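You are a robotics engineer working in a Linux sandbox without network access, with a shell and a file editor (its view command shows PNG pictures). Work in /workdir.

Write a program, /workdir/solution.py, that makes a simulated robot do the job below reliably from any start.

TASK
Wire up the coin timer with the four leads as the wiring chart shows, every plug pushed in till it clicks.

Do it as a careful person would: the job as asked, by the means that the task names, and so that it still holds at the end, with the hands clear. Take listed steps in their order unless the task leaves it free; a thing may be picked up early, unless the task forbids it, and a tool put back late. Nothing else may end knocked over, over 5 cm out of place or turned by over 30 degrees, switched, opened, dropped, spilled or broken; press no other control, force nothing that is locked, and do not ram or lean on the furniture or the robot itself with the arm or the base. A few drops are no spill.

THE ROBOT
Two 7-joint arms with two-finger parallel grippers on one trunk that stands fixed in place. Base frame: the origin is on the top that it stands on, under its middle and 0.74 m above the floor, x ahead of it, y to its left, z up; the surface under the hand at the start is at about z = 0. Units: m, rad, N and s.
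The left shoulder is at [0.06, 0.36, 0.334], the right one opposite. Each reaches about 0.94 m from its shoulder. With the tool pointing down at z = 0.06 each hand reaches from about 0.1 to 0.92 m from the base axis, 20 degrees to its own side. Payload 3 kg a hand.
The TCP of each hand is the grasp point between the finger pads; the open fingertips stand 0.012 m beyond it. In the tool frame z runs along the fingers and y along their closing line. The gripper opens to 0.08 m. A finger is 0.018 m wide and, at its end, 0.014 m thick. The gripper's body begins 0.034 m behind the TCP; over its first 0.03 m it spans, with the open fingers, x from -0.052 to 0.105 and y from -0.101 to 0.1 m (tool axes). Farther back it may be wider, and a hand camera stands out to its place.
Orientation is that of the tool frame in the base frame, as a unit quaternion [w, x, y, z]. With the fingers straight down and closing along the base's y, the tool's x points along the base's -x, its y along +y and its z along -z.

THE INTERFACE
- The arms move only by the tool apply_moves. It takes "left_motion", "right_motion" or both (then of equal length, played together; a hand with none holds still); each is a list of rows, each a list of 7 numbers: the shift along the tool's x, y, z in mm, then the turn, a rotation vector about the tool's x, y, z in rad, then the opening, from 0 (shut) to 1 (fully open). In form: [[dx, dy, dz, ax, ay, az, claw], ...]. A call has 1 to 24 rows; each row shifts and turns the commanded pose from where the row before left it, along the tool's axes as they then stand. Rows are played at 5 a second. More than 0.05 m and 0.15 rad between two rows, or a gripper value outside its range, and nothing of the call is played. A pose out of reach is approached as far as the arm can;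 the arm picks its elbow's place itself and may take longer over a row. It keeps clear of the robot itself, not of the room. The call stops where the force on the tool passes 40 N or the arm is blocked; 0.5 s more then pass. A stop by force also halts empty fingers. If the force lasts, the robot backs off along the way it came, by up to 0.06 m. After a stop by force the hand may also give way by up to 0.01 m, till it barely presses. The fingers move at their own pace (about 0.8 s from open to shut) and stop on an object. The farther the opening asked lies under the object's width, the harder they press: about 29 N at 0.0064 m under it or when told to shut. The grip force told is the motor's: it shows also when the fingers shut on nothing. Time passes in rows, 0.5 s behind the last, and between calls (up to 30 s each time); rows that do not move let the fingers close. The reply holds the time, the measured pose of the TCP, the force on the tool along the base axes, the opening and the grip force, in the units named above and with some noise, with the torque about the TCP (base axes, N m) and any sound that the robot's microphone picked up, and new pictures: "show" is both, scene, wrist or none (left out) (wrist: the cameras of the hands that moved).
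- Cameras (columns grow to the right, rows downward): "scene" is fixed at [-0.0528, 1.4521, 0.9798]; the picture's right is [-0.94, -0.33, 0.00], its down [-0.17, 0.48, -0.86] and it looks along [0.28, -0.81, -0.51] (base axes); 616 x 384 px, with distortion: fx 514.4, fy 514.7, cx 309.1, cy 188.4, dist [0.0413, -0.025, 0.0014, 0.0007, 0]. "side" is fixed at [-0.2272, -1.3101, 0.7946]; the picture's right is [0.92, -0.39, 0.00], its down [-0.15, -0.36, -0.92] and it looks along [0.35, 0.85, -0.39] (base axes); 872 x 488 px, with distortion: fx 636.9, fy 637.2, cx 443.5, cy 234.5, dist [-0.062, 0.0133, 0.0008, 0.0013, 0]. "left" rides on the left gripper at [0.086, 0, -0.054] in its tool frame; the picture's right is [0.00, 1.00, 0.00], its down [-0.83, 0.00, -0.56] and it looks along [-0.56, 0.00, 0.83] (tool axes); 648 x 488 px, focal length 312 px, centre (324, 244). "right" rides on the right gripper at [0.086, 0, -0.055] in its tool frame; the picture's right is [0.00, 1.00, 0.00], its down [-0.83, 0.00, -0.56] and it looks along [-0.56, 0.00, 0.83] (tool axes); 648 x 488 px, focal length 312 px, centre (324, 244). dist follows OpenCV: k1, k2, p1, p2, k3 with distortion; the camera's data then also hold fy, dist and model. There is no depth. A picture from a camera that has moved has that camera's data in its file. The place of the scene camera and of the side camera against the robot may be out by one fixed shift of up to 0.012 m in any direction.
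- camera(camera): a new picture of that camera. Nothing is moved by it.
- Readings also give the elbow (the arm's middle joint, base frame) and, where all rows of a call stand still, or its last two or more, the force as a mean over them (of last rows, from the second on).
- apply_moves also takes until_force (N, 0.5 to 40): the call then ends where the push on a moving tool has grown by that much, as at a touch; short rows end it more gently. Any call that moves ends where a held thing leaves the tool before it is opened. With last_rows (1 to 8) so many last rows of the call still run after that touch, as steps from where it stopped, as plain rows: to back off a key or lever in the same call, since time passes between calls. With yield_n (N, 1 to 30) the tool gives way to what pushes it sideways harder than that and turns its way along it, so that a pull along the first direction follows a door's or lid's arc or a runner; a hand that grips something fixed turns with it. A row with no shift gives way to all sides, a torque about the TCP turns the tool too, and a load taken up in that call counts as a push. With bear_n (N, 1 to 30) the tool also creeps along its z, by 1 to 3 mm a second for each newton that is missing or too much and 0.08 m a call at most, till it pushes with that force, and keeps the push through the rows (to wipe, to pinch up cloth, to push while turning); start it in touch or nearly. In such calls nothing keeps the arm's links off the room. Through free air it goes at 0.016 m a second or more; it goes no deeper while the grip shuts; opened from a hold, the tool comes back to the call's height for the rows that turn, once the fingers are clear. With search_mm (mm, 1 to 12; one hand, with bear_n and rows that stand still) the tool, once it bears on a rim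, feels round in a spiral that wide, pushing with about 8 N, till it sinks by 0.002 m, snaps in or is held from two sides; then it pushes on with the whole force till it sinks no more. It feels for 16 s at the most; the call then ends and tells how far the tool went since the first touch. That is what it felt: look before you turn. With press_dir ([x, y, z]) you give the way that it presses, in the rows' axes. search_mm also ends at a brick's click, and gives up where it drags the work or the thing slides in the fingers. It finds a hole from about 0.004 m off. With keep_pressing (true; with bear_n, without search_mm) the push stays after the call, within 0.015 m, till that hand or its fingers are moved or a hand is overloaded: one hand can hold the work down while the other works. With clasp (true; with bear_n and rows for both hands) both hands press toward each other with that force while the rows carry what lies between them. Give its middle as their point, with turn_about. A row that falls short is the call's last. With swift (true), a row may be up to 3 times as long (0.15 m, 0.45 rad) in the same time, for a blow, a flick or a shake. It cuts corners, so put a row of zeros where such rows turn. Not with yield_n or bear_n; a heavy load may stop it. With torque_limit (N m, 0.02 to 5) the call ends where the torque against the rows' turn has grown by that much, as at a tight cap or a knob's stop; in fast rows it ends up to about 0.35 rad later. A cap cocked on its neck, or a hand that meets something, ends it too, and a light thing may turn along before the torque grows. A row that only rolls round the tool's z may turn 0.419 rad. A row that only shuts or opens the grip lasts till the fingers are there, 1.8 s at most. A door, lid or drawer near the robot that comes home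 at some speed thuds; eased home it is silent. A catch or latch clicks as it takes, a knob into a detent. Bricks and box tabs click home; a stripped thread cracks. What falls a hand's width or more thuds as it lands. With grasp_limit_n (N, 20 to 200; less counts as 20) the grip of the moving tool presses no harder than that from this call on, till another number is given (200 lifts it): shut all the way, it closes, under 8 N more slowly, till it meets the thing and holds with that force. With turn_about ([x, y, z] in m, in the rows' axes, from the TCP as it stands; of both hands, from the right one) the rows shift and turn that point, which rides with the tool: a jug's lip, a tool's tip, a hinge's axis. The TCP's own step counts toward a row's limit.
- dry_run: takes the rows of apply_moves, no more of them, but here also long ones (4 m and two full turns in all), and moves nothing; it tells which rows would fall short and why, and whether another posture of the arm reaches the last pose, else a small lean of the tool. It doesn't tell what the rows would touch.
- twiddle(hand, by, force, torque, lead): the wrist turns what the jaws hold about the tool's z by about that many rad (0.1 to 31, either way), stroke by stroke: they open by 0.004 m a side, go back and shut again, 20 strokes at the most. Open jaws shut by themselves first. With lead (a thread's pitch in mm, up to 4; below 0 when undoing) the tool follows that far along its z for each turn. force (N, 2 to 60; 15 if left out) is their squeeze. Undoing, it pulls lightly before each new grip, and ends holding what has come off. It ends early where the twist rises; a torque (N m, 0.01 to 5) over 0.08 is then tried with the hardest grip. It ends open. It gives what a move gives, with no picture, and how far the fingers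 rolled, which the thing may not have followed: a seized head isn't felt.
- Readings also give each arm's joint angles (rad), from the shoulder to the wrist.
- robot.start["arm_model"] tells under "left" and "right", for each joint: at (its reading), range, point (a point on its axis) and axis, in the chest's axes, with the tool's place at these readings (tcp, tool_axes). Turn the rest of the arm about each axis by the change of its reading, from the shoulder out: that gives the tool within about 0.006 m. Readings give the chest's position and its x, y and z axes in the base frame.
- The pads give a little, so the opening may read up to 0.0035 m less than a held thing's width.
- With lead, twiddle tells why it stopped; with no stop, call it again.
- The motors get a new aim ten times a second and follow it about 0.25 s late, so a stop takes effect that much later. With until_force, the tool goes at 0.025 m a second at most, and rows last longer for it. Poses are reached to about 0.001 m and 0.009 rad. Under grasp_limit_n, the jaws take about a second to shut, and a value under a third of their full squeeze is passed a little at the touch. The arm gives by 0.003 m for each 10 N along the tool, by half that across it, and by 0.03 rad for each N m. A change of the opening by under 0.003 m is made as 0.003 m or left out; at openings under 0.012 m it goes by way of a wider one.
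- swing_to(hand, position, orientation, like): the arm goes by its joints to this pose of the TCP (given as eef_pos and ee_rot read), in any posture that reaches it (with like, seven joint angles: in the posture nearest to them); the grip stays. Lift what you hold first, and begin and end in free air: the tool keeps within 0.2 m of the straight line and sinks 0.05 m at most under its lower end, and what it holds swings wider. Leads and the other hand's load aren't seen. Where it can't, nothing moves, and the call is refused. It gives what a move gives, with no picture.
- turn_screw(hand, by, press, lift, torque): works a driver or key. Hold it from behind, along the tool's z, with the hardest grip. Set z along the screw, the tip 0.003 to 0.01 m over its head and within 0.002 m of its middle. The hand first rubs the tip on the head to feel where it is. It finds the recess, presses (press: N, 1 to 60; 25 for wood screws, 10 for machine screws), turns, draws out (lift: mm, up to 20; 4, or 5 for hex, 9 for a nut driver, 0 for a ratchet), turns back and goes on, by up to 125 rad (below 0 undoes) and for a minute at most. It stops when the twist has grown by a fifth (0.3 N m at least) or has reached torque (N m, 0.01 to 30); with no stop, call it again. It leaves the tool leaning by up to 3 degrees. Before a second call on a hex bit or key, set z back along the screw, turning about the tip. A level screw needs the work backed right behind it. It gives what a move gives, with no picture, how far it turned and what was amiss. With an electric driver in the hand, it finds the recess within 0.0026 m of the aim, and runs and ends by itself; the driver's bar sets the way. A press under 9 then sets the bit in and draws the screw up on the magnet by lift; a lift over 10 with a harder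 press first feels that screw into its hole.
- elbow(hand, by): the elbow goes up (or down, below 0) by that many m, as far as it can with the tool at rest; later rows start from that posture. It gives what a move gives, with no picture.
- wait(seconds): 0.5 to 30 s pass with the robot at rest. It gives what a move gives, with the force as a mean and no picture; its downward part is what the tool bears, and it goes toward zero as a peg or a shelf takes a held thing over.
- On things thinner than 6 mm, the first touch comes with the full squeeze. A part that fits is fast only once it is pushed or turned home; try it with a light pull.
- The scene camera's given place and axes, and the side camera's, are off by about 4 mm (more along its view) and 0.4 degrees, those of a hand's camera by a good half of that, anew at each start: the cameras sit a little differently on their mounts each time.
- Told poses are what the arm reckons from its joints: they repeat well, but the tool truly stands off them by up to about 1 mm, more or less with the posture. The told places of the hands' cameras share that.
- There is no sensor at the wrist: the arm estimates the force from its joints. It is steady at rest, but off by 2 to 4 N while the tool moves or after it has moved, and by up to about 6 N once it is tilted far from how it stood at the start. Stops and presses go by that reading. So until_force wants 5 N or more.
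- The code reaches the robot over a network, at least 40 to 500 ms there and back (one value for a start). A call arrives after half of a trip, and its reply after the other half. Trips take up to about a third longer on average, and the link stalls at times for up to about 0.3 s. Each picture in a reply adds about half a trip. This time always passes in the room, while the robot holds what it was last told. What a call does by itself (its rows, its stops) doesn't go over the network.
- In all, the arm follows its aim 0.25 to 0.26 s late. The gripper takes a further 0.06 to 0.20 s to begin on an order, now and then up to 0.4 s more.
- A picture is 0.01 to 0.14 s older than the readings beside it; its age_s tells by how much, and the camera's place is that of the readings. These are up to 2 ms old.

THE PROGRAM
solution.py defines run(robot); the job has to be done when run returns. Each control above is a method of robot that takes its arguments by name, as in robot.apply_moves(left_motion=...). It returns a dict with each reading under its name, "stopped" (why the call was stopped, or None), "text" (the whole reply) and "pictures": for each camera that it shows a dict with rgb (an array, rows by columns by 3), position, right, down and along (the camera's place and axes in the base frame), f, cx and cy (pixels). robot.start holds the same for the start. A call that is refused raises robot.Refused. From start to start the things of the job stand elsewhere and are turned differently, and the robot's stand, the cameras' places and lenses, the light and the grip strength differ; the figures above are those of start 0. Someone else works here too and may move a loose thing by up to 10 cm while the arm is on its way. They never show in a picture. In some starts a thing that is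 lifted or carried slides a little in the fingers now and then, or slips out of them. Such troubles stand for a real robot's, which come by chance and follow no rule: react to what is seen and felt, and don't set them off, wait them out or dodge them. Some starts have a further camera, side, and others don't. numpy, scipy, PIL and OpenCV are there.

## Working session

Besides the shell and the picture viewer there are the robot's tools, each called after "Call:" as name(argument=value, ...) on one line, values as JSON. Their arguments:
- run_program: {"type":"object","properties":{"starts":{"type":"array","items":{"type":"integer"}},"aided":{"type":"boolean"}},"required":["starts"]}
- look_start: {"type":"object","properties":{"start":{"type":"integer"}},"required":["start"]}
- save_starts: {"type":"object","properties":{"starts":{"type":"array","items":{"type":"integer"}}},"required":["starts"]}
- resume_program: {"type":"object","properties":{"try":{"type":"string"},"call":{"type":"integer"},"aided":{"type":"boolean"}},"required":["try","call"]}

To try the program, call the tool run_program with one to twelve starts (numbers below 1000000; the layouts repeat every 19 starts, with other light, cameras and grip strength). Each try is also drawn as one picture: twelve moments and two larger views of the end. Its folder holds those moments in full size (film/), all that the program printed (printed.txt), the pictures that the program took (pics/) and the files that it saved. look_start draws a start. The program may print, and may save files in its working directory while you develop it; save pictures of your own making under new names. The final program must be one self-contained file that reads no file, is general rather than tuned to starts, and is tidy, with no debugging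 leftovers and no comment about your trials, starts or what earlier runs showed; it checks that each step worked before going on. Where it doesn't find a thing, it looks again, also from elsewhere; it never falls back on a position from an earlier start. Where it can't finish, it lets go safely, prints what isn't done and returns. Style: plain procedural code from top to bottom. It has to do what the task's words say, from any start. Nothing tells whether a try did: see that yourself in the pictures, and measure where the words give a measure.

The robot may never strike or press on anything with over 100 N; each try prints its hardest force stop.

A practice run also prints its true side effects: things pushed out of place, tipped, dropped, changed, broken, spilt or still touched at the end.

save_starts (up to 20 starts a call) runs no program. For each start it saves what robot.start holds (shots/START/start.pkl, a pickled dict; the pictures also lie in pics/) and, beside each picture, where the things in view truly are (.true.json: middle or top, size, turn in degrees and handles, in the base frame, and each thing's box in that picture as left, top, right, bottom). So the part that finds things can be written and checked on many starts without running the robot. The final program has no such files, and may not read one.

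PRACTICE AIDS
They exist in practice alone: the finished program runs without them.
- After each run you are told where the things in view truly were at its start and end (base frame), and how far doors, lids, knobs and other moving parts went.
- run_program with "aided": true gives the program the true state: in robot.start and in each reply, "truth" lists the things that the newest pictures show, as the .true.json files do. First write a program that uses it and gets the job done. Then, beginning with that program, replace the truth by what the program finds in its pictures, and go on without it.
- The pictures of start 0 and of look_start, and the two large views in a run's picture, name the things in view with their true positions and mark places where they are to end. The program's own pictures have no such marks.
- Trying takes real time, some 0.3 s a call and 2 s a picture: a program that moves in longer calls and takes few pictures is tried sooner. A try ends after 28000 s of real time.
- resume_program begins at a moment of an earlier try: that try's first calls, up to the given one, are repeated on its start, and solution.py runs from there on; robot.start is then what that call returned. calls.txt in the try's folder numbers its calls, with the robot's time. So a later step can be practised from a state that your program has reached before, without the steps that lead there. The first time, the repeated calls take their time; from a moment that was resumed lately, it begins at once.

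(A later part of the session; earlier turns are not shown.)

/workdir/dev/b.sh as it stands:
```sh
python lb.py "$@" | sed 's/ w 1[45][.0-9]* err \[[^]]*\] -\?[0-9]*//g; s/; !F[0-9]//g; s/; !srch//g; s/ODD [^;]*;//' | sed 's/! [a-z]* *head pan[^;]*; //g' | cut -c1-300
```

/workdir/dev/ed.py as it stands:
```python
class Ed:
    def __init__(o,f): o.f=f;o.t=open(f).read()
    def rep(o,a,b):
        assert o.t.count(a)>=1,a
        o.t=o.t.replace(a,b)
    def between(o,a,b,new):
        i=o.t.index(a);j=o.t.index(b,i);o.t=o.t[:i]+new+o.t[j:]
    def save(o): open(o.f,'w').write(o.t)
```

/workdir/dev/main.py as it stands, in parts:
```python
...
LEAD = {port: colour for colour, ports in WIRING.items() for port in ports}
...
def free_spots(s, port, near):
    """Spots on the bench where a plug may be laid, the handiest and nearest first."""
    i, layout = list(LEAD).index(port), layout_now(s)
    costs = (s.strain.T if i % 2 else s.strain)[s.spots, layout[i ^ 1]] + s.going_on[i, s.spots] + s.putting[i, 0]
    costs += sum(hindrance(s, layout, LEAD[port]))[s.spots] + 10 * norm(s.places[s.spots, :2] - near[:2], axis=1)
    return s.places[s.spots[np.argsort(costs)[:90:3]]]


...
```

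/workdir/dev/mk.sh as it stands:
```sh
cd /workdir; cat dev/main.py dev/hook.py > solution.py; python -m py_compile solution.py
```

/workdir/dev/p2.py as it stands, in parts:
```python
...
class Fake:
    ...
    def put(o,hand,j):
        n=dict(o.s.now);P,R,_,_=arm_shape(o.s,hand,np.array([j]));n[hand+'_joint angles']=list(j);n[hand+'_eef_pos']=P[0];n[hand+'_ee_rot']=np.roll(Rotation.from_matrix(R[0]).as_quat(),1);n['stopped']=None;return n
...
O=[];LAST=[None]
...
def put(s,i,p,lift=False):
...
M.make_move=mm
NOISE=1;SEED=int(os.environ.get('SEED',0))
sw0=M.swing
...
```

```bash
cd /workdir/dev; python - <<'EOF'
from ed import *
e=Ed('p2.py')
e.rep("NOISE=1;SEED","def tg(s,port):\n    O.append('TUG');put(s,list(LEAD).index(port),M.free_spots(s,port,s.loose[port])[0].copy());return True\nM.tug=tg\nNOISE=1;SEED")
e.save()
EOF
export OMP_NUM_THREADS=1; (timeout 560 python p2.py 0 1 2 3 4 5 6 7 8 9 > /tmp/a.txt 2>&1 &  timeout 560 python p2.py 10 11 12 13 14 15 16 17 18 > /tmp/b.txt 2>&1; wait); cat /tmp/a.txt /tmp/b.txt | cut -c1-330
```

```text
0 n11 rygb bR:r bL:r rL(100,150)~(125,0):r rR:r rL:r gR(75,-125)~(125,25):r gL:r gR:r yL(100,162)~(125,50):r yR:r yL:r hops 49 12s
1 n11 yrbg bR(100,-175):l bL:l bR:l+12 gR(75,-125)~(125,-12):r rR:r rL:r gL:r gR:r yL(100,162)~(125,50):r yR:r yL:r hops 54 14s
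2 n14 gyrb xgR(150,238) xgR(100,212)~(125,325) yL(150,-138):l yL(175,-100)~(200,-213):l bR(100,-150):l bL:r bR:r gR(125,-62)~(150,50):r gL:r gR:r rL(100,162)~(125,50):r rR:r rL:r yL(100,162)~(125,50):r yR:r yL:r hops 69 36s
3 n10 bygr rR:r rL:r yL(100,138)~(125,25):r bR:r bL:r yR:r yL:r gL(100,-50)~(125,-162):r gR:r gL:r hops 45 11s
4 n11 rbyg yL(50,-200):l+12 bL:l gL(150,-62)~(175,-175):r bR:l-12 rR:l rL:r yL(75,125)~(125,12):r yR:r yL:r gR:l gL:l hops 85 19s
5 n11 ybgr rL:r rR:r bR(100,-150)~(125,0):r bL:r bR:l yR(125,-50)~(150,62):r-24 yR:r yL:r gR(100,-162)~(125,-50):r gL:r gR:r hops 52 16s
6 n12 bryg bR(75,-150):r bL:r bR:l-12 gR(75,-125)~(125,-12):r rR:r rL:r gL:r gR:r yL(75,-188):l yL(100,162)~(125,50):r yR:r yL:r hops 75 19s
7 n12 rybg bR(75,-150):l bL:r bR:l rL(100,150):r rR:r rL:r yL(75,125)~(125,12):r yR:r yL:r gR(100,-162)~(125,-50):r gL:r gR:r hops 73 20s
8 n12 ygrb bL:r yL(100,-213)~(125,-325):r bR:r rL(100,150)~(125,0):r rR:r rL:r+12 gR(75,-125)~(125,-13):r gL:r gR:r yL(100,50)~(125,-62):r yR:r yL:r hops 50 14s
9 n13 gybr rL(100,150):r xrR bR(100,-150):r bL:r bR:r rL(50,175)~(125,25):r rR:r rL:r gR(75,-125)~(125,25):r gL:r gR:r yL(100,162)~(125,50):r yR:r yL:r hops 52 22s
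10 n11 bgry rL(150,162)~(175,13):r yL(50,50)~(125,-100):l yR:l yL:l bL:l bR:l gR(75,-162)~(125,-50):r rR:r rL:r gL:r gR:r hops 61 19s
11 n11 rbgy yL(50,-200):r bL:r bR:l gR(75,-125)~(125,-12):r rR:r rL:r gL:r gR:r yL(100,162)~(125,50):r yR:r yL:r hops 57 16s
12 n12 gryb yL(200,-138):l bR:l-12 bL:l xgR(75,-125)~(125,-13) gR(175,-88)~(200,25):r-12 gL:r gR:r rL(75,162)~(125,50):r rR:r rL:r yL(75,162)~(125,50):r yR:l yL:r hops 70 18s
13 n12 brgy yL(150,-88):r rR:r rL:r bR(100,-150)~(125,0):r bL:r bR:r yL(75,125)~(125,-25):r yR:r yL:r gR(100,-162)~(125,-50):r gL:r gR:r hops 48 19s
14 n10 rgyb rR:r yL(175,62)~(200,-50):r rL:r bL:r-12 bR:l gR(75,-125)~(125,-12):r gL:r gR:r yR:r yL:r hops 51 18s
15 n10 ygbr rL:r rR:r+12 yL(75,150)~(125,38):r yR:r+12 yL:r bL:r bR:l gR(100,-162)~(125,-50):r+12l0 gL:r gR:r hops 52 14s
16 n13 gbry yL(150,-88):l rL(50,150):r rR:r rL:r bR(100,-150)~(125,0):r-12 bL:r bR:r yL(75,125)~(125,12):r yR:r yL:r gR(100,-162)~(125,-50):r gL:r gR:r hops 73 17s
17 n13 bgyr xrR(100,238)~(125,350) xgR(75,212)~(125,325) xrL(125,-75)~(150,-225) rR(50,62):r gR(50,-100)~(125,50):r rR:r rL:r gL:r gR:l yL(50,-100)~(125,-213):l yL(75,162)~(125,50):r yR:l yL:r bL(75,-75)~(125,-188):l bR:l bL:l hops 81 28s
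18 n13 yrgb bL(175,0):r bR(150,-175):r rL(50,175)~(125,62):r gR(75,-175)~(125,-62):r rR:r rL:r yL(75,162)~(125,50):r+12 yR:r yL:r-12 gL:r gR:r bL:r bR:l hops 57 25s
```

```bash
cd /workdir/dev; for k in 75 74 70 60; do sh b.sh $k 028 | cut -c1-190; done
```

```text
/workdir/runs/028_start75
rig 438.5 140.0 [1.4 1.1 -0.8] [0.6 2.4 -2.4]; rolls rL20; 
@14 h0 rL[119 6 35] rR[39 -85 34] yL[39 -245 -26] yR[91 -353 -27] gL[39 351 -2] gR[45 231 -2] bL[79 -32 18] bR[55 -150 16] ygbr; P19.8 gR(175,0)~(200,150); !dry rt: row 13, 14, 15, 16, 17, 1
@50 h0 rL[48 165 -7] rR[122 49 -18] ygbr; P18.3 bR(100,-150)~(125,-38); bR r l10 sh ; 
@68 h0 bL[120 -31 21] bR[98 -152 11] ygrb; P13.8 yL(100,-213); swing failed left [-0.0,-0.1,-1.1,1.9,0.0,1.4,-0.8] [1.3,0.2,-0.3,2.4,-0.4,0.2,0.9]; yL l l30 sh ; 
@92 h0 yL[98 -214 -3] grby; P14.1 rR; rR l l30 ; OK; swing failed left [2.4,0.4,-2.1,2.6,-2.5,-0.3,-3.3] [2.1,0.8,-2.0,2.1,0.6,2.0,-0.2]; 
@125 h1 rL[47 165 -20] gbyr; P10.9 rL; rL r l30 ; OK; 
@154 h2 gbyr; P14.4 yL(75,150)~(125,38); yL r l10 sh ; 
@173 h2 yL[74 152 -12] yR[126 43 -18] gbry; P13.7 bL(100,-25)~(125,-175); bL r l10 sh ; 
@192 h2 bL[98 -24 -4] bR[117 -173 -18] gryb; P11.3 bL; bL r l30 ; OK; 
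@215 h3 gryb; P10.3 bR; bR l l30 ; OK; 
@245 h4 gryb; P6.1 gR(100,-150)~(125,-38); gR r l10 sh ; 
@267 h4 gL[127 -50 14] gR[99 -152 10] rybg; P6.4 gR(50,-125); gR r l10 sh ; 
@283 h4 gR[46 -126 12] rybg; P4.3 gR; gR r l30 ; OK; 
@306 h5 rybg; P3.1 gL; gL r l30 ; OK; 
@325 h6 rybg; P2.1 yR; yR r l30 ; OK; 
@346 h7 yL[72 147 8] rbgy;  P1.1 yL; yL r l30 ; OK; 
@370 h8 rbgy; 
@458 h8 rbgy; END real 2.05e+03 cpu 56.9 
/workdir/runs/028_start74
rig 389.5 40.5 [-2.7 1.3 3.3] [1.5 -0.3 0.1]; rolls; 
@14 h0 rL[52 144 11] rR[69 23 14] yL[86 -237 -38] yR[158 -332 -37] gL[160 212 16] gR[127 96 12] bL[77 -45 -36] bR[144 -145 -37] ybrg; P17.4 gR(50,-88)~(125,62); gR r l10 sh ; 
@32 h0 gL[126 61 20] gR[51 -88 2] ybrg; P15.8 gL; gL r l30 ; OK; 
@53 h1 brgy; P14.8 gR; ! apply  row 9 (right hand): the force on the tool passed its limit at; gR r l30 ; OK; 
@78 h2 rbyg; P16.6 yL(175,-188)~(200,-300); !dry t: row 13, 14, 15, 16, 17, 18, 19, 20, 21, 22 (row 13: the arm wo; !dry t: row 13, 14, 15, 16, 17, 18, 19, 20, 21, 22 (row 13: the arm wo; !d
@109 h2 yL[73 -100 -7] yR[114 -201 -14] rgby; P13.5 yL(75,300)~(125,188); yL r l10 sh ; 
@134 h2 yL[71 304 -8] yR[92 184 0] rgby; P13.5 yR(50,225); yR r l10 sh ; 
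@149 h2 yR[50 226 5] rgby; P13.8 bR; bR l l30 sh ; OK; 
@174 h3 rL[55 140 24] rR[70 -4 38] bL[54 -35 0] brgy; P15.0 rL(75,175)~(125,62); rL r l10 sh ; 
@199 h3 rL[73 179 -13] rR[138 49 -23] bL[99 47 58] bgyr; P14.9 bL; bL r sk-24 l30 sh ; OK; 
@217 h4 gyrb; P9.5 rR(100,50)~(125,163); rR r l10 sh ; 
@236 h4 rL[119 172 5] rR[97 50 12] gybr; P7.9 rR; rR r l30 ; OK; 
@258 h5 gybr; P6.7 rL; No; P7.9 rL(50,150); rL r l10 sh ; 
@273 h5 rL[50 154 -11] gybr; P6.1 rL; rL r l30 ; OK; 
@295 h6 gybr; P5.1 yR(75,-25)~(125,125); yR r l10 sh ; 
@312 h6 yL[94 128 23] yR[73 -25 7] gbry;  P2.1 yL; yL r l30 ; OK; 
@334 h7 yR[70 -18 -16] gbry; P1.1 yR; yR r l30 ; OK; 
@357 h8 gbry; swing failed right [2.9,1.4,-1.7,2.9,1.5,0.9,-0.0] [0.0,-0.1,-1.2,1.9,0.0,1.4,-0.8]; swing failed right [2.9,1.4,-1.7,2.9,1.5,0.9,-0.0] [0.0,-0.1,-1.2,1.9,0.0,1.4,-0.8]; 
@446 h8 gbry; END real 1.91e+03 cpu 41.9 
/workdir/runs/028_start70
rig 439.0 141.0 [0.4 -0.8 3.3] [2.3 -1.2 -2.3]; rolls rL20; 
@14 h0 rL[80 154 11] rR[59 36 10] yL[131 -166 -6] yR[142 -285 -6] gL[78 339 17] gR[43 224 18] bL[123 95 19] bR[78 -17 21] rygb; P14.9 bR(75,-138)~(125,-25); bR r l10 sh ; 
@32 h0 bL[123 -22 18] bR[73 -136 10] rygb; P14.0 bL(75,-50); bL r l10 sh ; 
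@48 h0 bL[75 -47 0] rygb; P14.9 bR(125,-125); bR r l10 sh ; 
@64 h0 bR[125 -123 4] rygb; P14.6 yL(75,-200); yL r l10 sh ; 
@80 h0 yL[74 -195 -12] rgby; P13.1 bR; bR l l30 ; OK; 
@106 h1 bL[75 -54 32] rgyb; P11.4 bL; bL l l30 ; OK; 
@127 h2 rgyb; P12.2 rL(75,150)~(125,0); !refused swing_to it found no way there; nothing moved; swing failed left [-0.8,0.3,2.0,2.0,-0.1,1.5,-0.0] [0.0,-0.1,-1.2,1.9,0.0,1.4,-0.8]; rL r l10 
@153 h2 rL[73 154 -6] rR[119 -2 -28] gybr; P10.3 rR; rR r l30 ; OK; 
@171 h3 rL[72 159 -20] gybr; P9.4 rL; rL r l30 ; OK; 
@190 h4 gybr; P8.4 gR(75,-125)~(125,25); gR r l10 sh ; 
@208 h4 gL[124 32 30] gR[74 -125 9] ybrg;  P6.7 gR; gR r l30 ; OK; 
@230 h5 ybrg; P5.5 gL; gL r l30 ; OK; 
@252 h6 ybrg; P4.4 yL(50,125)~(125,-25); yL r l10 sh ; ! apply  row 3 (right hand): the held thing left the tool  (-0.2 0.4 0; laydown; 
@266 h6 rybg; P4.8 yL(150,62)~(175,-50); yL r l10 sh ; 
@285 h6 yL[146 66 -8] yR[172 -59 -12] rbgy;  P2.0 yR; yR r l30 sh  w 13.1 err [-2.4 -3.3 -3.3] 94; False; 
@297 h6 rbgy; P4.7 yL(75,162)~(125,50); yL r l10 sh ; 
@316 h6 yL[71 169 -13] yR[132 59 -21] rbgy;  P2.1 yR; yR r sk12 l30 ; OK; 
@333 h7 yL[69 162 14] rbgy;  P1.1 yL; yL r l30 ; OK; 
@358 h8 rbgy; 
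@435 h8 rbgy; END real 2.01e+03 cpu 53.2 
/workdir/runs/028_start60
rig 438.5 90.5 [2.1 -0.4 -3.9] [0.8 -0.8 -1.7]; rolls; 
@14 h0 rL[104 143 2] rR[101 23 1] yL[64 -89 -25] yR[103 -205 -24] gL[91 204 15] gR[59 87 14] bL[63 -17 10] bR[35 -134 12] grby; P15.5 yL(50,-200)~(125,-312); yL l l10 sh ; 
@38 h0 yL[49 -198 -4] yR[126 -311 -20] grby; P16.1 yL(100,-188)~(125,-300); yL l l10 sh ; 
@57 h0 yL[95 -185 -8] grby; P16.5 bR; bR l l30 ; OK; 
@76 h1 bL[60 -21 36] gyrb; P12.3 bL; bL l l30 ; OK; 
@95 h2 gyrb; P12.6 rL(100,150)~(125,0); rL r l10 sh ; 
@120 h2 rR[112 -4 -26] gybr; P10.7 rR; rR r l30 ; OK; 
@142 h3 rL[86 163 -8] gybr; P9.8 rL; rL r l30 sh ; OK; 
@164 h4 gybr; P8.8 gL(75,-25)~(125,-138); gL r l10 sh ; ! apply  row 5 (right hand): the held thing left the tool  (-2 0.5 -2); laydown; 
@178 h4 ybgr; P9.2 gL(125,50)~(150,-62); gL r l10 sh ; 
@195 h4 gL[127 54 -8] gR[153 -63 -17] ybrg; P7.0 gL; gL r l30 ; OK; 
@217 h5 gR[143 -82 -34] ybrg; P5.9 gR; gR r l30 ; OK; 
@238 h6 ybrg; P4.7 yL(75,125)~(125,-25); yL r l10 sh ; 
@257 h6 yL[69 130 -10] yR[127 -29 -25] brgy;  P2.0 yR; yR r l30 sh  w 13.3 err [-4.9 -2.9 0.2] 83; False; 
@269 h6 brgy; P4.6 yL(100,163)~(125,50); yL r l10 sh ; 
@288 h6 yL[100 168 -12] yR[119 3 -30] brgy;  P5.0 yL(125,50)~(150,-62); yL r l10 sh ; ! apply  row 5 (right hand): the held thing left the tool  (-0.6 0.4 -; laydown; 
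@300 h6 brgy; P3.1 yR; yR r l30 sh ; OK; 
@318 h7 yL[95 164 19] brgy;  P1.1 yL; yL r l30 ; OK; 
@342 h8 brgy; !refused swing_to it found no way there; nothing moved; swing failed right [2.7,0.5,-1.8,2.8,0.5,0.2,0.5] [0.0,-0.1,-1.2,1.9,0.0,1.4,-0.8]; 
@425 h8 brgy; END real 1.88e+03 cpu 40.8 
```

```bash
cd /workdir/dev; awk '{n=substr($2,2)+0; if(n>=40 && n<=66) print}' ../runs/028_start74/log.txt | cut -c1-260; sed -n 53,68p ../runs/028_start74/calls.txt | tr '\n' ';'; grep -h "passed its limit" ../runs/02[3-8]*/log.txt | cut -c1-200; grep -l "passed its limit" ../runs/02[3-8]*/log.txt
```

```text
 112 #44   pick gL r sk0 l30 [125 61 20] w 15.2 err [1.8 0.4 0.0] 0
 129 #52   push True [1.0 0.2 0.8] lean30 ih (0.81 88) true [-1.3 -0.7 0.8] 88 0 port [0.0 0.0 0.3] 0.395 F [-6.4 3.2 -0.8]
 136 #57 SURVEY@53 home 1 rL[52 143 11] rR[71 21 12] yL[86 -237 -38] yR[159 -332 -37] gR[51 -90 10] bL[76 -44 -34] bR[145 -145 -36] / stack brgy r>g:3 r>b:12 y>r:4 y>g:2 g>r:22 g>b:10 b>r:9 b>g:1
 136 #57    odd (g [52 -89 9] z8 83 20)
 136 #57   plan 14.8 | gR
 150 #66   ! apply  row 9 (right hand): the force on the tool passed its limit at 40 N (the readings are from after the   (-0.3 1.4 1.3)
53 130.3 s apply_moves;54 132.8 s apply_moves;55 134.3 s swing_to;56 136.0 s swing_to;57 136.1 s camera;58 139.9 s swing_to;59 141.7 s swing_to;60 143.5 s swing_to;61 145.3 s swing_to;62 145.4 s dry_run;63 145.5 s camera;64 150.0 s apply_moves;65 150.1 s camera;66 153.5 s apply_moves;67 154.7 s apply_moves;68 160.8 s apply_moves; 354 #158   ! apply  row 5 (right hand): the force on the tool passed its limit at 42 N (the readings are from after the   (0 -2.8 -1.1)
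 465 #164   ! apply srch row 5 (right hand): the force on the tool passed its limit at 40 N (the readings are from after the  : [0.0116, 0.0015, 0.0055] heard: snap (-1.4 -1.7 0.4)
 150 #66   ! apply  row 9 (right hand): the force on the tool passed its limit at 40 N (the readings are from after the   (-0.3 1.4 1.3)
../runs/023_start8/log.txt
../runs/025_start48/log.txt
../runs/028_start74/log.txt
```

```bash
cd /workdir/dev; cp main.py main_v11.py; sh mk.sh
```

```text
(no output)
```

Call:
run_program(starts=[86,105,76,80,82,83,85,87,90,93,78,84], aided=true)

```text
start 86: the program ran to its end; ended at 917 s after 385 calls; force stops 0; side effects: none; picture: runs/029_start86/film.png
truly, at the start (base frame, m): green lead middle [0.266, 0.387, 0.003]; green plug middle [0.391, 0.376, 0.007], turned -123.0 degrees; green plug middle [0.326, 0.276, 0.007], turned -123.0 degrees; red lead middle [0.26, 0.078, 0.003]; red plug middle [0.326, 0.183, 0.007], turned -61.0 degrees; red plug middle [0.384, 0.078, 0.007], turned -61.0 degrees; blue lead middle [0.274, -0.125, 0.004]; blue plug middle [0.331, -0.014, 0.007], turned -56.0 degrees; blue plug middle [0.397, -0.114, 0.007], turned -56.0 degrees; yellow lead middle [0.247, -0.194, 0.003]; yellow plug middle [0.372, -0.184, 0.007], turned -113.0 degrees; yellow plug middle [0.324, -0.294, 0.007], turned -113.0 degrees; wiring chart middle [0.64, 0.056, 0.163], turned -88.0 degrees; tall bamboo middle [0.365, -0.38, 0.099], turned -55.0 degrees; desk bell middle [0.89, -0.11, 0.031], turned -90.0 degrees
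truly, at the end (base frame, m): green lead middle [0.328, -0.028, 0.021]; green plug middle [0.428, 0.064, 0.042], turned -90.0 degrees; green plug middle [0.428, -0.122, 0.042], turned -90.0 degrees; red lead middle [0.327, 0.21, 0.018]; red plug middle [0.426, 0.305, 0.042], turned -91.0 degrees; red plug middle [0.426, 0.112, 0.042], turned -91.0 degrees; blue lead middle [0.326, -0.128, 0.02]; blue plug middle [0.426, -0.032, 0.042], turned -90.0 degrees; blue plug middle [0.426, -0.225, 0.042], turned -90.0 degrees; yellow lead middle [0.327, 0.118, 0.021]; yellow plug middle [0.428, 0.202, 0.042], turned -90.0 degrees; yellow plug middle [0.428, 0.016, 0.042], turned -90.0 degrees; pine sprig middle [0.368, -0.814, 0.07], turned -90.0 degrees; wiring chart middle [0.64, 0.056, 0.163], turned -88.0 degrees; sprig stand middle [0.33, -0.85, 0.014], turned -90.0 degrees; ornament base middle [0.34, -0.65, 0.034], turned -90.0 degrees
All four leads are plugged in.

start 105: the program ran to its end; ended at 1038 s after 454 calls; force stops 0; side effects: none; picture: runs/029_start105/film.png
truly, at the start (base frame, m): green lead middle [0.266, 0.387, 0.003]; green plug middle [0.391, 0.376, 0.007], turned -123.0 degrees; green plug middle [0.326, 0.276, 0.007], turned -123.0 degrees; red lead middle [0.26, 0.078, 0.003]; red plug middle [0.326, 0.183, 0.007], turned -61.0 degrees; red plug middle [0.384, 0.078, 0.007], turned -61.0 degrees; blue lead middle [0.274, -0.125, 0.004]; blue plug middle [0.331, -0.014, 0.007], turned -56.0 degrees; blue plug middle [0.397, -0.114, 0.007], turned -56.0 degrees; yellow lead middle [0.247, -0.194, 0.003]; yellow plug middle [0.372, -0.184, 0.007], turned -113.0 degrees; yellow plug middle [0.324, -0.294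, 0.007], turned -113.0 degrees; wiring chart middle [0.64, 0.056, 0.163], turned -88.0 degrees; desk bell middle [0.89, -0.11, 0.031], turned -90.0 degrees; tall bamboo middle [0.365, -0.38, 0.099], turned -55.0 degrees
truly, at the end (base frame, m): green lead middle [0.326, -0.032, 0.02]; green plug middle [0.428, 0.064, 0.042], turned -90.0 degrees; green plug middle [0.428, -0.122, 0.042], turned -89.0 degrees; red lead middle [0.327, 0.208, 0.019]; red plug middle [0.426, 0.305, 0.042], turned -89.0 degrees; red plug middle [0.426, 0.112, 0.042], turned -90.0 degrees; blue lead middle [0.326, -0.129, 0.021]; blue plug middle [0.426, -0.032, 0.042], turned -89.0 degrees; blue plug middle [0.426, -0.225, 0.043], turned -90.0 degrees; yellow lead middle [0.326, 0.113, 0.021]; yellow plug middle [0.428, 0.202, 0.042], turned -90.0 degrees; yellow plug middle [0.428, 0.016, 0.042], turned -90.0 degrees; pine sprig middle [0.368, -0.814, 0.07], turned -90.0 degrees; wiring chart middle [0.64, 0.056, 0.163], turned -88.0 degrees; sprig stand middle [0.33, -0.85, 0.014], turned -90.0 degrees; ornament base middle [0.34, -0.65, 0.034], turned -90.0 degrees
All four leads are plugged in.

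start 76: the program ran to its end; ended at 883 s after 381 calls; force stops 0; side effects: none; picture: runs/029_start76/film.png
truly, at the start (base frame, m): green lead middle [0.263, 0.317, 0.003]; green plug middle [0.362, 0.394, 0.007], turned -81.0 degrees; green plug middle [0.382, 0.275, 0.007], turned -81.0 degrees; red lead middle [0.283, 0.088, 0.003]; red plug middle [0.398, 0.135, 0.007], turned -97.0 degrees; red plug middle [0.384, 0.016, 0.007], turned -97.0 degrees; blue lead middle [0.28, -0.008, 0.004]; blue plug middle [0.375, 0.071, 0.007], turned -79.0 degrees; blue plug middle [0.398, -0.047, 0.007], turned -79.0 degrees; yellow lead middle [0.26, -0.194, 0.003]; yellow plug middle [0.361, -0.12, 0.007], turned -83.0 degrees; yellow plug middle [0.377, -0.239, 0.007], turned -83.0 degrees; wiring chart middle [0.641, 0.073, 0.163], turned -87.0 degrees; tall bamboo middle [0.365, -0.33, 0.099], turned -55.0 degrees
truly, at the end (base frame, m): green lead middle [0.326, 0.021, 0.021]; green plug middle [0.428, 0.114, 0.042], turned -90.0 degrees; green plug middle [0.428, -0.072, 0.042], turned -90.0 degrees; red lead middle [0.326, 0.257, 0.019]; red plug middle [0.426, 0.355, 0.042], turned -90.0 degrees; red plug middle [0.426, 0.162, 0.042], turned -91.0 degrees; blue lead middle [0.326, -0.079, 0.021]; blue plug middle [0.426, 0.018, 0.042], turned -89.0 degrees; blue plug middle [0.426, -0.175, 0.042], turned -89.0 degrees; yellow lead middle [0.327, 0.159, 0.018]; yellow plug middle [0.428, 0.252, 0.042], turned -90.0 degrees; yellow plug middle [0.428, 0.066, 0.042], turned -90.0 degrees; pine sprig middle [0.368, -0.764, 0.07], turned -90.0 degrees; wiring chart middle [0.641, 0.073, 0.163], turned -87.0 degrees; sprig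 stand middle [0.33, -0.8, 0.014], turned -90.0 degrees
All four leads are plugged in.

start 80: the program ran to its end; ended at 795 s after 338 calls; force stops 0; side effects: none; picture: runs/029_start80/film.png
truly, at the start (base frame, m): green lead middle [0.257, 0.275, 0.003]; green plug middle [0.381, 0.296, 0.007], turned -109.0 degrees; green plug middle [0.343, 0.182, 0.007], turned -106.0 degrees; red lead middle [0.227, 0.155, 0.004]; red plug middle [0.33, 0.233, 0.007], turned -81.0 degrees; red plug middle [0.339, 0.105, 0.007], turned -83.0 degrees; blue lead middle [0.243, 0.002, 0.003]; blue plug middle [0.351, 0.062, 0.007], turned -90.0 degrees; blue plug middle [0.352, -0.058, 0.007], turned -90.0 degrees; yellow lead middle [0.27, -0.112, 0.003]; yellow plug middle [0.403, -0.104, 0.007], turned -122.0 degrees; yellow plug middle [0.339, -0.205, 0.007], turned -122.0 degrees; wiring chart middle [0.625, 0.094, 0.163], turned -87.0 degrees; tall bamboo middle [0.365, -0.33, 0.099], turned -55.0 degrees; short bamboo middle [0.365, -0.385, 0.069], turned -140.0 degrees
truly, at the end (base frame, m): green lead middle [0.325, 0.02, 0.021]; green plug middle [0.428, 0.114, 0.043], turned -90.0 degrees; green plug middle [0.428, -0.072, 0.042], turned -89.0 degrees; red lead middle [0.326, 0.258, 0.02]; red plug middle [0.426, 0.355, 0.042], turned -90.0 degrees; red plug middle [0.426, 0.162, 0.042], turned -90.0 degrees; blue lead middle [0.326, -0.079, 0.021]; blue plug middle [0.426, 0.018, 0.042], turned -89.0 degrees; blue plug middle [0.426, -0.175, 0.042], turned -90.0 degrees; yellow lead middle [0.327, 0.148, 0.02]; yellow plug middle [0.428, 0.252, 0.042], turned -90.0 degrees; yellow plug middle [0.428, 0.066, 0.042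], turned -90.0 degrees; pine sprig middle [0.368, -0.764, 0.07], turned -90.0 degrees; wiring chart middle [0.625, 0.094, 0.163], turned -87.0 degrees; sprig stand middle [0.33, -0.8, 0.014], turned -90.0 degrees
All four leads are plugged in.

start 82: the program ran to its end; ended at 857 s after 381 calls; force stops 0; side effects: none; picture: runs/029_start82/film.png
truly, at the start (base frame, m): green lead middle [0.305, 0.389, 0.003]; green plug middle [0.422, 0.435, 0.007], turned -97.0 degrees; green plug middle [0.407, 0.316, 0.007], turned -97.0 degrees; red lead middle [0.294, 0.191, 0.003]; red plug middle [0.387, 0.274, 0.007], turned -77.0 degrees; red plug middle [0.413, 0.157, 0.007], turned -77.0 degrees; blue lead middle [0.237, 0.071, 0.003]; blue plug middle [0.36, 0.089, 0.007], turned -111.0 degrees; blue plug middle [0.318, -0.023, 0.007], turned -111.0 degrees; yellow lead middle [0.146, -0.181, 0.003]; yellow plug middle [0.233, -0.09, 0.007], turned -72.0 degrees; yellow plug middle [0.27, -0.204, 0.007], turned -72.0 degrees; wiring chart middle [0.632, 0.175, 0.163], turned -94.0 degrees; tall bamboo middle [0.365, -0.33, 0.099], turned -55.0 degrees
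truly, at the end (base frame, m): green lead middle [0.326, 0.021, 0.02]; green plug middle [0.428, 0.114, 0.042], turned -90.0 degrees; green plug middle [0.428, -0.072, 0.042], turned -90.0 degrees; red lead middle [0.326, 0.259, 0.02]; red plug middle [0.426, 0.355, 0.042], turned -90.0 degrees; red plug middle [0.426, 0.162, 0.042], turned -90.0 degrees; blue lead middle [0.326, -0.078, 0.02]; blue plug middle [0.426, 0.018, 0.042], turned -90.0 degrees; blue plug middle [0.426, -0.175, 0.042], turned -90.0 degrees; yellow lead middle [0.326, 0.159, 0.021]; yellow plug middle [0.428, 0.252, 0.042], turned -90.0 degrees; yellow plug middle [0.428, 0.066, 0.042], turned -90.0 degrees; wiring chart middle [0.632, 0.175, 0.163], turned -94.0 degrees; chestnut jelly bar middle [0.29, 0.74, 0.012], turned -95.0 degrees
All four leads are plugged in.

start 83: the program ran to its end; ended at 1150 s after 476 calls; force stops 1, the hardest at 41 N; side effects: none; picture: runs/029_start83/film.png
truly, at the start (base frame, m): green lead middle [0.267, 0.371, 0.003]; green plug middle [0.389, 0.403, 0.007], turned -104.0 degrees; green plug middle [0.36, 0.286, 0.007], turned -104.0 degrees; red lead middle [0.195, 0.135, 0.004]; red plug middle [0.298, 0.204, 0.007], turned -85.0 degrees; red plug middle [0.309, 0.083, 0.007], turned -86.0 degrees; blue lead middle [0.272, 0.048, 0.003]; blue plug middle [0.341, 0.151, 0.007], turned -63.0 degrees; blue plug middle [0.397, 0.045, 0.007], turned -63.0 degrees; yellow lead middle [0.193, -0.045, 0.004]; yellow plug middle [0.302, 0.018, 0.007], turned -89.0 degrees; yellow plug middle [0.305, -0.102, 0.007], turned -88.0 degrees; wiring chart middle [0.623, 0.156, 0.163], turned -90.0 degrees
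truly, at the end (base frame, m): green lead middle [0.326, 0.019, 0.02]; green plug middle [0.428, 0.114, 0.042], turned -90.0 degrees; green plug middle [0.428, -0.072, 0.042], turned -90.0 degrees; red lead middle [0.326, 0.26, 0.02]; red plug middle [0.426, 0.355, 0.042], turned -90.0 degrees; red plug middle [0.426, 0.162, 0.042], turned -90.0 degrees; blue lead middle [0.327, -0.079, 0.018]; blue plug middle [0.426, 0.018, 0.042], turned -89.0 degrees; blue plug middle [0.426, -0.175, 0.042], turned -90.0 degrees; yellow lead middle [0.326, 0.159, 0.018]; yellow plug middle [0.428, 0.252, 0.042], turned -90.0 degrees; yellow plug middle [0.428, 0.066, 0.042], turned -90.0 degrees; pine sprig middle [0.368, -0.764, 0.07], turned -90.0 degrees; wiring chart middle [0.623, 0.156, 0.163], turned -90.0 degrees; sprig stand middle [0.33, -0.8, 0.014], turned -90.0 degrees
All four leads are plugged in.

start 85: the program ran to its end; ended at 790 s after 366 calls; force stops 0; side effects: none; picture: runs/029_start85/film.png
truly, at the start (base frame, m): green lead middle [0.275, 0.253, 0.003]; green plug middle [0.388, 0.313, 0.007], turned -90.0 degrees; green plug middle [0.383, 0.193, 0.007], turned -93.0 degrees; red lead middle [0.283, 0.22, 0.004]; red plug middle [0.393, 0.28, 0.007], turned -90.0 degrees; red plug middle [0.391, 0.16, 0.007], turned -91.0 degrees; blue lead middle [0.214, 0.075, 0.003]; blue plug middle [0.337, 0.09, 0.007], turned -112.0 degrees; blue plug middle [0.292, -0.021, 0.007], turned -112.0 degrees; yellow lead middle [0.287, -0.212, 0.003]; yellow plug middle [0.383, -0.132, 0.007], turned -79.0 degrees; yellow plug middle [0.407, -0.249, 0.007], turned -79.0 degrees; wiring chart middle [0.648, 0.072, 0.163],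 turned -92.0 degrees; desk bell middle [0.89, -0.06, 0.031], turned -90.0 degrees; tall bamboo middle [0.365, -0.33, 0.099], turned -55.0 degrees
truly, at the end (base frame, m): green lead middle [0.326, 0.021, 0.02]; green plug middle [0.428, 0.114, 0.042], turned -90.0 degrees; green plug middle [0.428, -0.072, 0.042], turned -89.0 degrees; red lead middle [0.326, 0.258, 0.02]; red plug middle [0.426, 0.355, 0.042], turned -90.0 degrees; red plug middle [0.426, 0.162, 0.042], turned -90.0 degrees; blue lead middle [0.326, -0.081, 0.021]; blue plug middle [0.426, 0.018, 0.042], turned -90.0 degrees; blue plug middle [0.426, -0.175, 0.042], turned -90.0 degrees; yellow lead middle [0.325, 0.159, 0.021]; yellow plug middle [0.428, 0.252, 0.042], turned -90.0 degrees; yellow plug middle [0.428, 0.066, 0.042], turned -90.0 degrees; wiring chart middle [0.648, 0.072, 0.163], turned -92.0 degrees; chestnut jelly bar middle [0.29, 0.74, 0.012], turned -95.0 degrees
All four leads are plugged in.

start 87: the program ran to its end; ended at 804 s after 354 calls; force stops 0; side effects: none; picture: runs/029_start87/film.png
truly, at the start (base frame, m): green lead middle [0.286, 0.225, 0.003]; green plug middle [0.38, 0.309, 0.007], turned -76.0 degrees; green plug middle [0.407, 0.192, 0.007], turned -77.0 degrees; red lead middle [0.254, 0.174, 0.004]; red plug middle [0.36, 0.248, 0.007], turned -80.0 degrees; red plug middle [0.362, 0.133, 0.007], turned -80.0 degrees; blue lead middle [0.247, 0.031, 0.003]; blue plug middle [0.369, 0.057, 0.007], turned -107.0 degrees; blue plug middle [0.334, -0.058, 0.007], turned -107.0 degrees; yellow lead middle [0.202, -0.16, 0.003]; yellow plug middle [0.316, -0.107, 0.007], turned -94.0 degrees; yellow plug middle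 [0.309, -0.227, 0.007], turned -94.0 degrees; wiring chart middle [0.624, 0.004, 0.163], turned -91.0 degrees; tall bamboo middle [0.365, -0.33, 0.099], turned -55.0 degrees
truly, at the end (base frame, m): green lead middle [0.326, 0.022, 0.019]; green plug middle [0.428, 0.114, 0.042], turned -90.0 degrees; green plug middle [0.428, -0.072, 0.042], turned -90.0 degrees; red lead middle [0.326, 0.259, 0.02]; red plug middle [0.426, 0.355, 0.042], turned -90.0 degrees; red plug middle [0.426, 0.162, 0.041], turned -90.0 degrees; blue lead middle [0.326, -0.079, 0.02]; blue plug middle [0.426, 0.018, 0.042], turned -90.0 degrees; blue plug middle [0.426, -0.175, 0.042], turned -89.0 degrees; yellow lead middle [0.326, 0.161, 0.019]; yellow plug middle [0.428, 0.252, 0.042], turned -90.0 degrees; yellow plug middle [0.428, 0.066, 0.042], turned -90.0 degrees; pine sprig middle [0.368, -0.764, 0.07], turned -90.0 degrees; wiring chart middle [0.624, 0.004, 0.163], turned -91.0 degrees; sprig stand middle [0.33, -0.8, 0.014], turned -90.0 degrees
All four leads are plugged in.

start 90: the program ran to its end; ended at 786 s after 334 calls; force stops 0; side effects: none; picture: runs/029_start90/film.png
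truly, at the start (base frame, m): green lead middle [0.263, 0.33, 0.003]; green plug middle [0.347, 0.428, 0.007], turned -67.0 degrees; green plug middle [0.384, 0.315, 0.007], turned -66.0 degrees; red lead middle [0.254, 0.204, 0.004]; red plug middle [0.365, 0.236, 0.007], turned -109.0 degrees; red plug middle [0.351, 0.111, 0.007], turned -114.0 degrees; blue lead middle [0.293, -0.019, 0.003]; blue plug middle [0.393, 0.055, 0.007], turned -82.0 degrees; blue plug middle [0.409, -0.064, 0.007], turned -82.0 degrees; yellow lead middle [0.267, -0.191, 0.003]; yellow plug middle [0.388, -0.157, 0.007], turned -103.0 degrees; yellow plug middle [0.361, -0.274, 0.007], turned -103.0 degrees; wiring chart middle [0.635, 0.124, 0.163], turned -95.0 degrees; tall bamboo middle [0.365, -0.33, 0.099], turned -55.0 degrees; desk bell middle [0.89, -0.06, 0.031], turned -90.0 degrees; short bamboo middle [0.365, -0.385, 0.069], turned -140.0 degrees
truly, at the end (base frame, m): green lead middle [0.326, 0.02, 0.02]; green plug middle [0.428, 0.114, 0.042], turned -90.0 degrees; green plug middle [0.428, -0.072, 0.042], turned -89.0 degrees; red lead middle [0.326, 0.258, 0.02]; red plug middle [0.426, 0.355, 0.042], turned -90.0 degrees; red plug middle [0.426, 0.162, 0.042], turned -90.0 degrees; blue lead middle [0.326, -0.08, 0.02]; blue plug middle [0.426, 0.018, 0.042], turned -90.0 degrees; blue plug middle [0.426, -0.175, 0.042], turned -90.0 degrees; yellow lead middle [0.326, 0.159, 0.02]; yellow plug middle [0.428, 0.252, 0.042], turned -90.0 degrees; yellow plug middle [0.428, 0.066, 0.042], turned -90.0 degrees; wiring chart middle [0.635, 0.124, 0.163], turned -95.0 degrees; chestnut jelly bar middle [0.29, 0.74, 0.012], turned -95.0 degrees
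All four leads are plugged in.

start 93: the program ran to its end; ended at 1055 s after 431 calls; force stops 0; side effects: none; picture: runs/029_start93/film.png
truly, at the start (base frame, m): green lead middle [0.141, 0.167, 0.004]; green plug middle [0.232, 0.251, 0.007], turned -75.0 degrees; green plug middle [0.264, 0.136, 0.007], turned -78.0 degrees; red lead middle [0.222, 0.106, 0.004]; red plug middle [0.337, 0.182, 0.007], turned -80.0 degrees; red plug middle [0.32, 0.062, 0.007], turned -76.0 degrees; blue lead middle [0.19, 0.006, 0.004]; blue plug middle [0.313, -0.006, 0.007], turned -126.0 degrees; blue plug middle [0.246, -0.105, 0.007], turned -126.0 degrees; yellow lead middle [0.181, -0.18, 0.003]; yellow plug middle [0.306, -0.199, 0.007], turned -127.0 degrees; yellow plug middle [0.234, -0.295, 0.007], turned -127.0 degrees; wiring chart middle [0.595, 0.107, 0.163], turned -89.0 degrees; desk bell middle [0.84, -0.11, 0.031], turned -90.0 degrees; tall bamboo middle [0.315, -0.38, 0.099], turned -55.0 degrees
truly, at the end (base frame, m): green lead middle [0.276, -0.029, 0.019]; green plug middle [0.378, 0.064, 0.042], turned -90.0 degrees; green plug middle [0.378, -0.122, 0.042], turned -90.0 degrees; red lead middle [0.277, 0.208, 0.018]; red plug middle [0.376, 0.305, 0.042], turned -91.0 degrees; red plug middle [0.376, 0.112, 0.042], turned -91.0 degrees; blue lead middle [0.277, -0.127, 0.02]; blue plug middle [0.376, -0.032, 0.043], turned -90.0 degrees; blue plug middle [0.376, -0.225, 0.042], turned -90.0 degrees; yellow lead middle [0.275, 0.109, 0.022]; yellow plug middle [0.378, 0.202, 0.042], turned -90.0 degrees; yellow plug middle [0.378, 0.016, 0.042], turned -90.0 degrees; pine sprig middle [0.318, -0.814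, 0.07], turned -90.0 degrees; wiring chart middle [0.595, 0.107, 0.163], turned -89.0 degrees; sprig stand middle [0.28, -0.85, 0.014], turned -90.0 degrees; ornament base middle [0.29, -0.65, 0.034], turned -90.0 degrees
All four leads are plugged in.

start 78: the program ran to its end; ended at 1184 s after 482 calls; force stops 1, the hardest at 40 N; side effects: none; picture: runs/029_start78/film.png
truly, at the start (base frame, m): green lead middle [0.28, 0.363, 0.003]; green plug middle [0.377, 0.444, 0.007], turned -79.0 degrees; green plug middle [0.401, 0.326, 0.007], turned -79.0 degrees; red lead middle [0.218, 0.161, 0.004]; red plug middle [0.327, 0.208, 0.007], turned -98.0 degrees; red plug middle [0.326, 0.086, 0.007], turned -101.0 degrees; blue lead middle [0.26, 0.06, 0.003]; blue plug middle [0.345, 0.154, 0.007], turned -72.0 degrees; blue plug middle [0.38, 0.039, 0.007], turned -72.0 degrees; yellow lead middle [0.287, -0.085, 0.003]; yellow plug middle [0.404, -0.038, 0.007], turned -97.0 degrees; yellow plug middle [0.39, -0.157, 0.007], turned -97.0 degrees; wiring chart middle [0.615, 0.005, 0.163], turned -90.0 degrees; tall bamboo middle [0.365, -0.33, 0.099], turned -55.0 degrees; desk bell middle [0.89, -0.06, 0.031], turned -90.0 degrees
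truly, at the end (base frame, m): green lead middle [0.326, 0.021, 0.021]; green plug middle [0.428, 0.114, 0.043], turned -90.0 degrees; green plug middle [0.428, -0.072, 0.042], turned -90.0 degrees; red lead middle [0.327, 0.258, 0.017]; red plug middle [0.426, 0.355, 0.042], turned -90.0 degrees; red plug middle [0.426, 0.162, 0.041], turned -90.0 degrees; blue lead middle [0.326, -0.078, 0.02]; blue plug middle [0.426, 0.018, 0.042], turned -90.0 degrees; blue plug middle [0.426, -0.175, 0.042], turned -90.0 degrees; yellow lead middle [0.326, 0.159, 0.018]; yellow plug middle [0.428, 0.252, 0.042], turned -90.0 degrees; yellow plug middle [0.428, 0.066, 0.042], turned -90.0 degrees; pine sprig middle [0.368, -0.764, 0.07], turned -90.0 degrees; wiring chart middle [0.615, 0.005, 0.163], turned -90.0 degrees; sprig stand middle [0.33, -0.8, 0.014], turned -90.0 degrees
All four leads are plugged in.

start 84: the program ran to its end; ended at 941 s after 362 calls; force stops 0; side effects: none; picture: runs/029_start84/film.png
truly, at the start (base frame, m): green lead middle [0.279, 0.432, 0.003]; green plug middle [0.385, 0.5, 0.007], turned -86.0 degrees; green plug middle [0.394, 0.38, 0.007], turned -86.0 degrees; red lead middle [0.283, 0.183, 0.004]; red plug middle [0.392, 0.223, 0.007], turned -93.0 degrees; red plug middle [0.387, 0.103, 0.007], turned -93.0 degrees; blue lead middle [0.281, 0.07, 0.003]; blue plug middle [0.385, 0.139, 0.007], turned -85.0 degrees; blue plug middle [0.394, 0.019, 0.007], turned -85.0 degrees; yellow lead middle [0.187, 0.046, 0.003]; yellow plug middle [0.294, 0.112, 0.007], turned -88.0 degrees; yellow plug middle [0.301, -0.008, 0.007], turned -87.0 degrees; wiring chart middle [0.637, 0.134, 0.163], turned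 -92.0 degrees; tall bamboo middle [0.365, -0.23, 0.099], turned -55.0 degrees
truly, at the end (base frame, m): green lead middle [0.326, 0.121, 0.02]; green plug middle [0.428, 0.214, 0.042], turned -90.0 degrees; green plug middle [0.428, 0.028, 0.042], turned -90.0 degrees; red lead middle [0.327, 0.368, 0.02]; red plug middle [0.426, 0.455, 0.043], turned -90.0 degrees; red plug middle [0.426, 0.262, 0.042], turned -90.0 degrees; blue lead middle [0.326, 0.021, 0.02]; blue plug middle [0.426, 0.118, 0.042], turned -90.0 degrees; blue plug middle [0.426, -0.075, 0.042], turned -90.0 degrees; yellow lead middle [0.326, 0.261, 0.021]; yellow plug middle [0.428, 0.352, 0.042], turned -90.0 degrees; yellow plug middle [0.428, 0.166, 0.042], turned -90.0 degrees; wiring chart middle [0.637, 0.134, 0.163], turned -92.0 degrees; chestnut jelly bar middle [0.29, 0.84, 0.012], turned -95.0 degrees
All four leads are plugged in.
```

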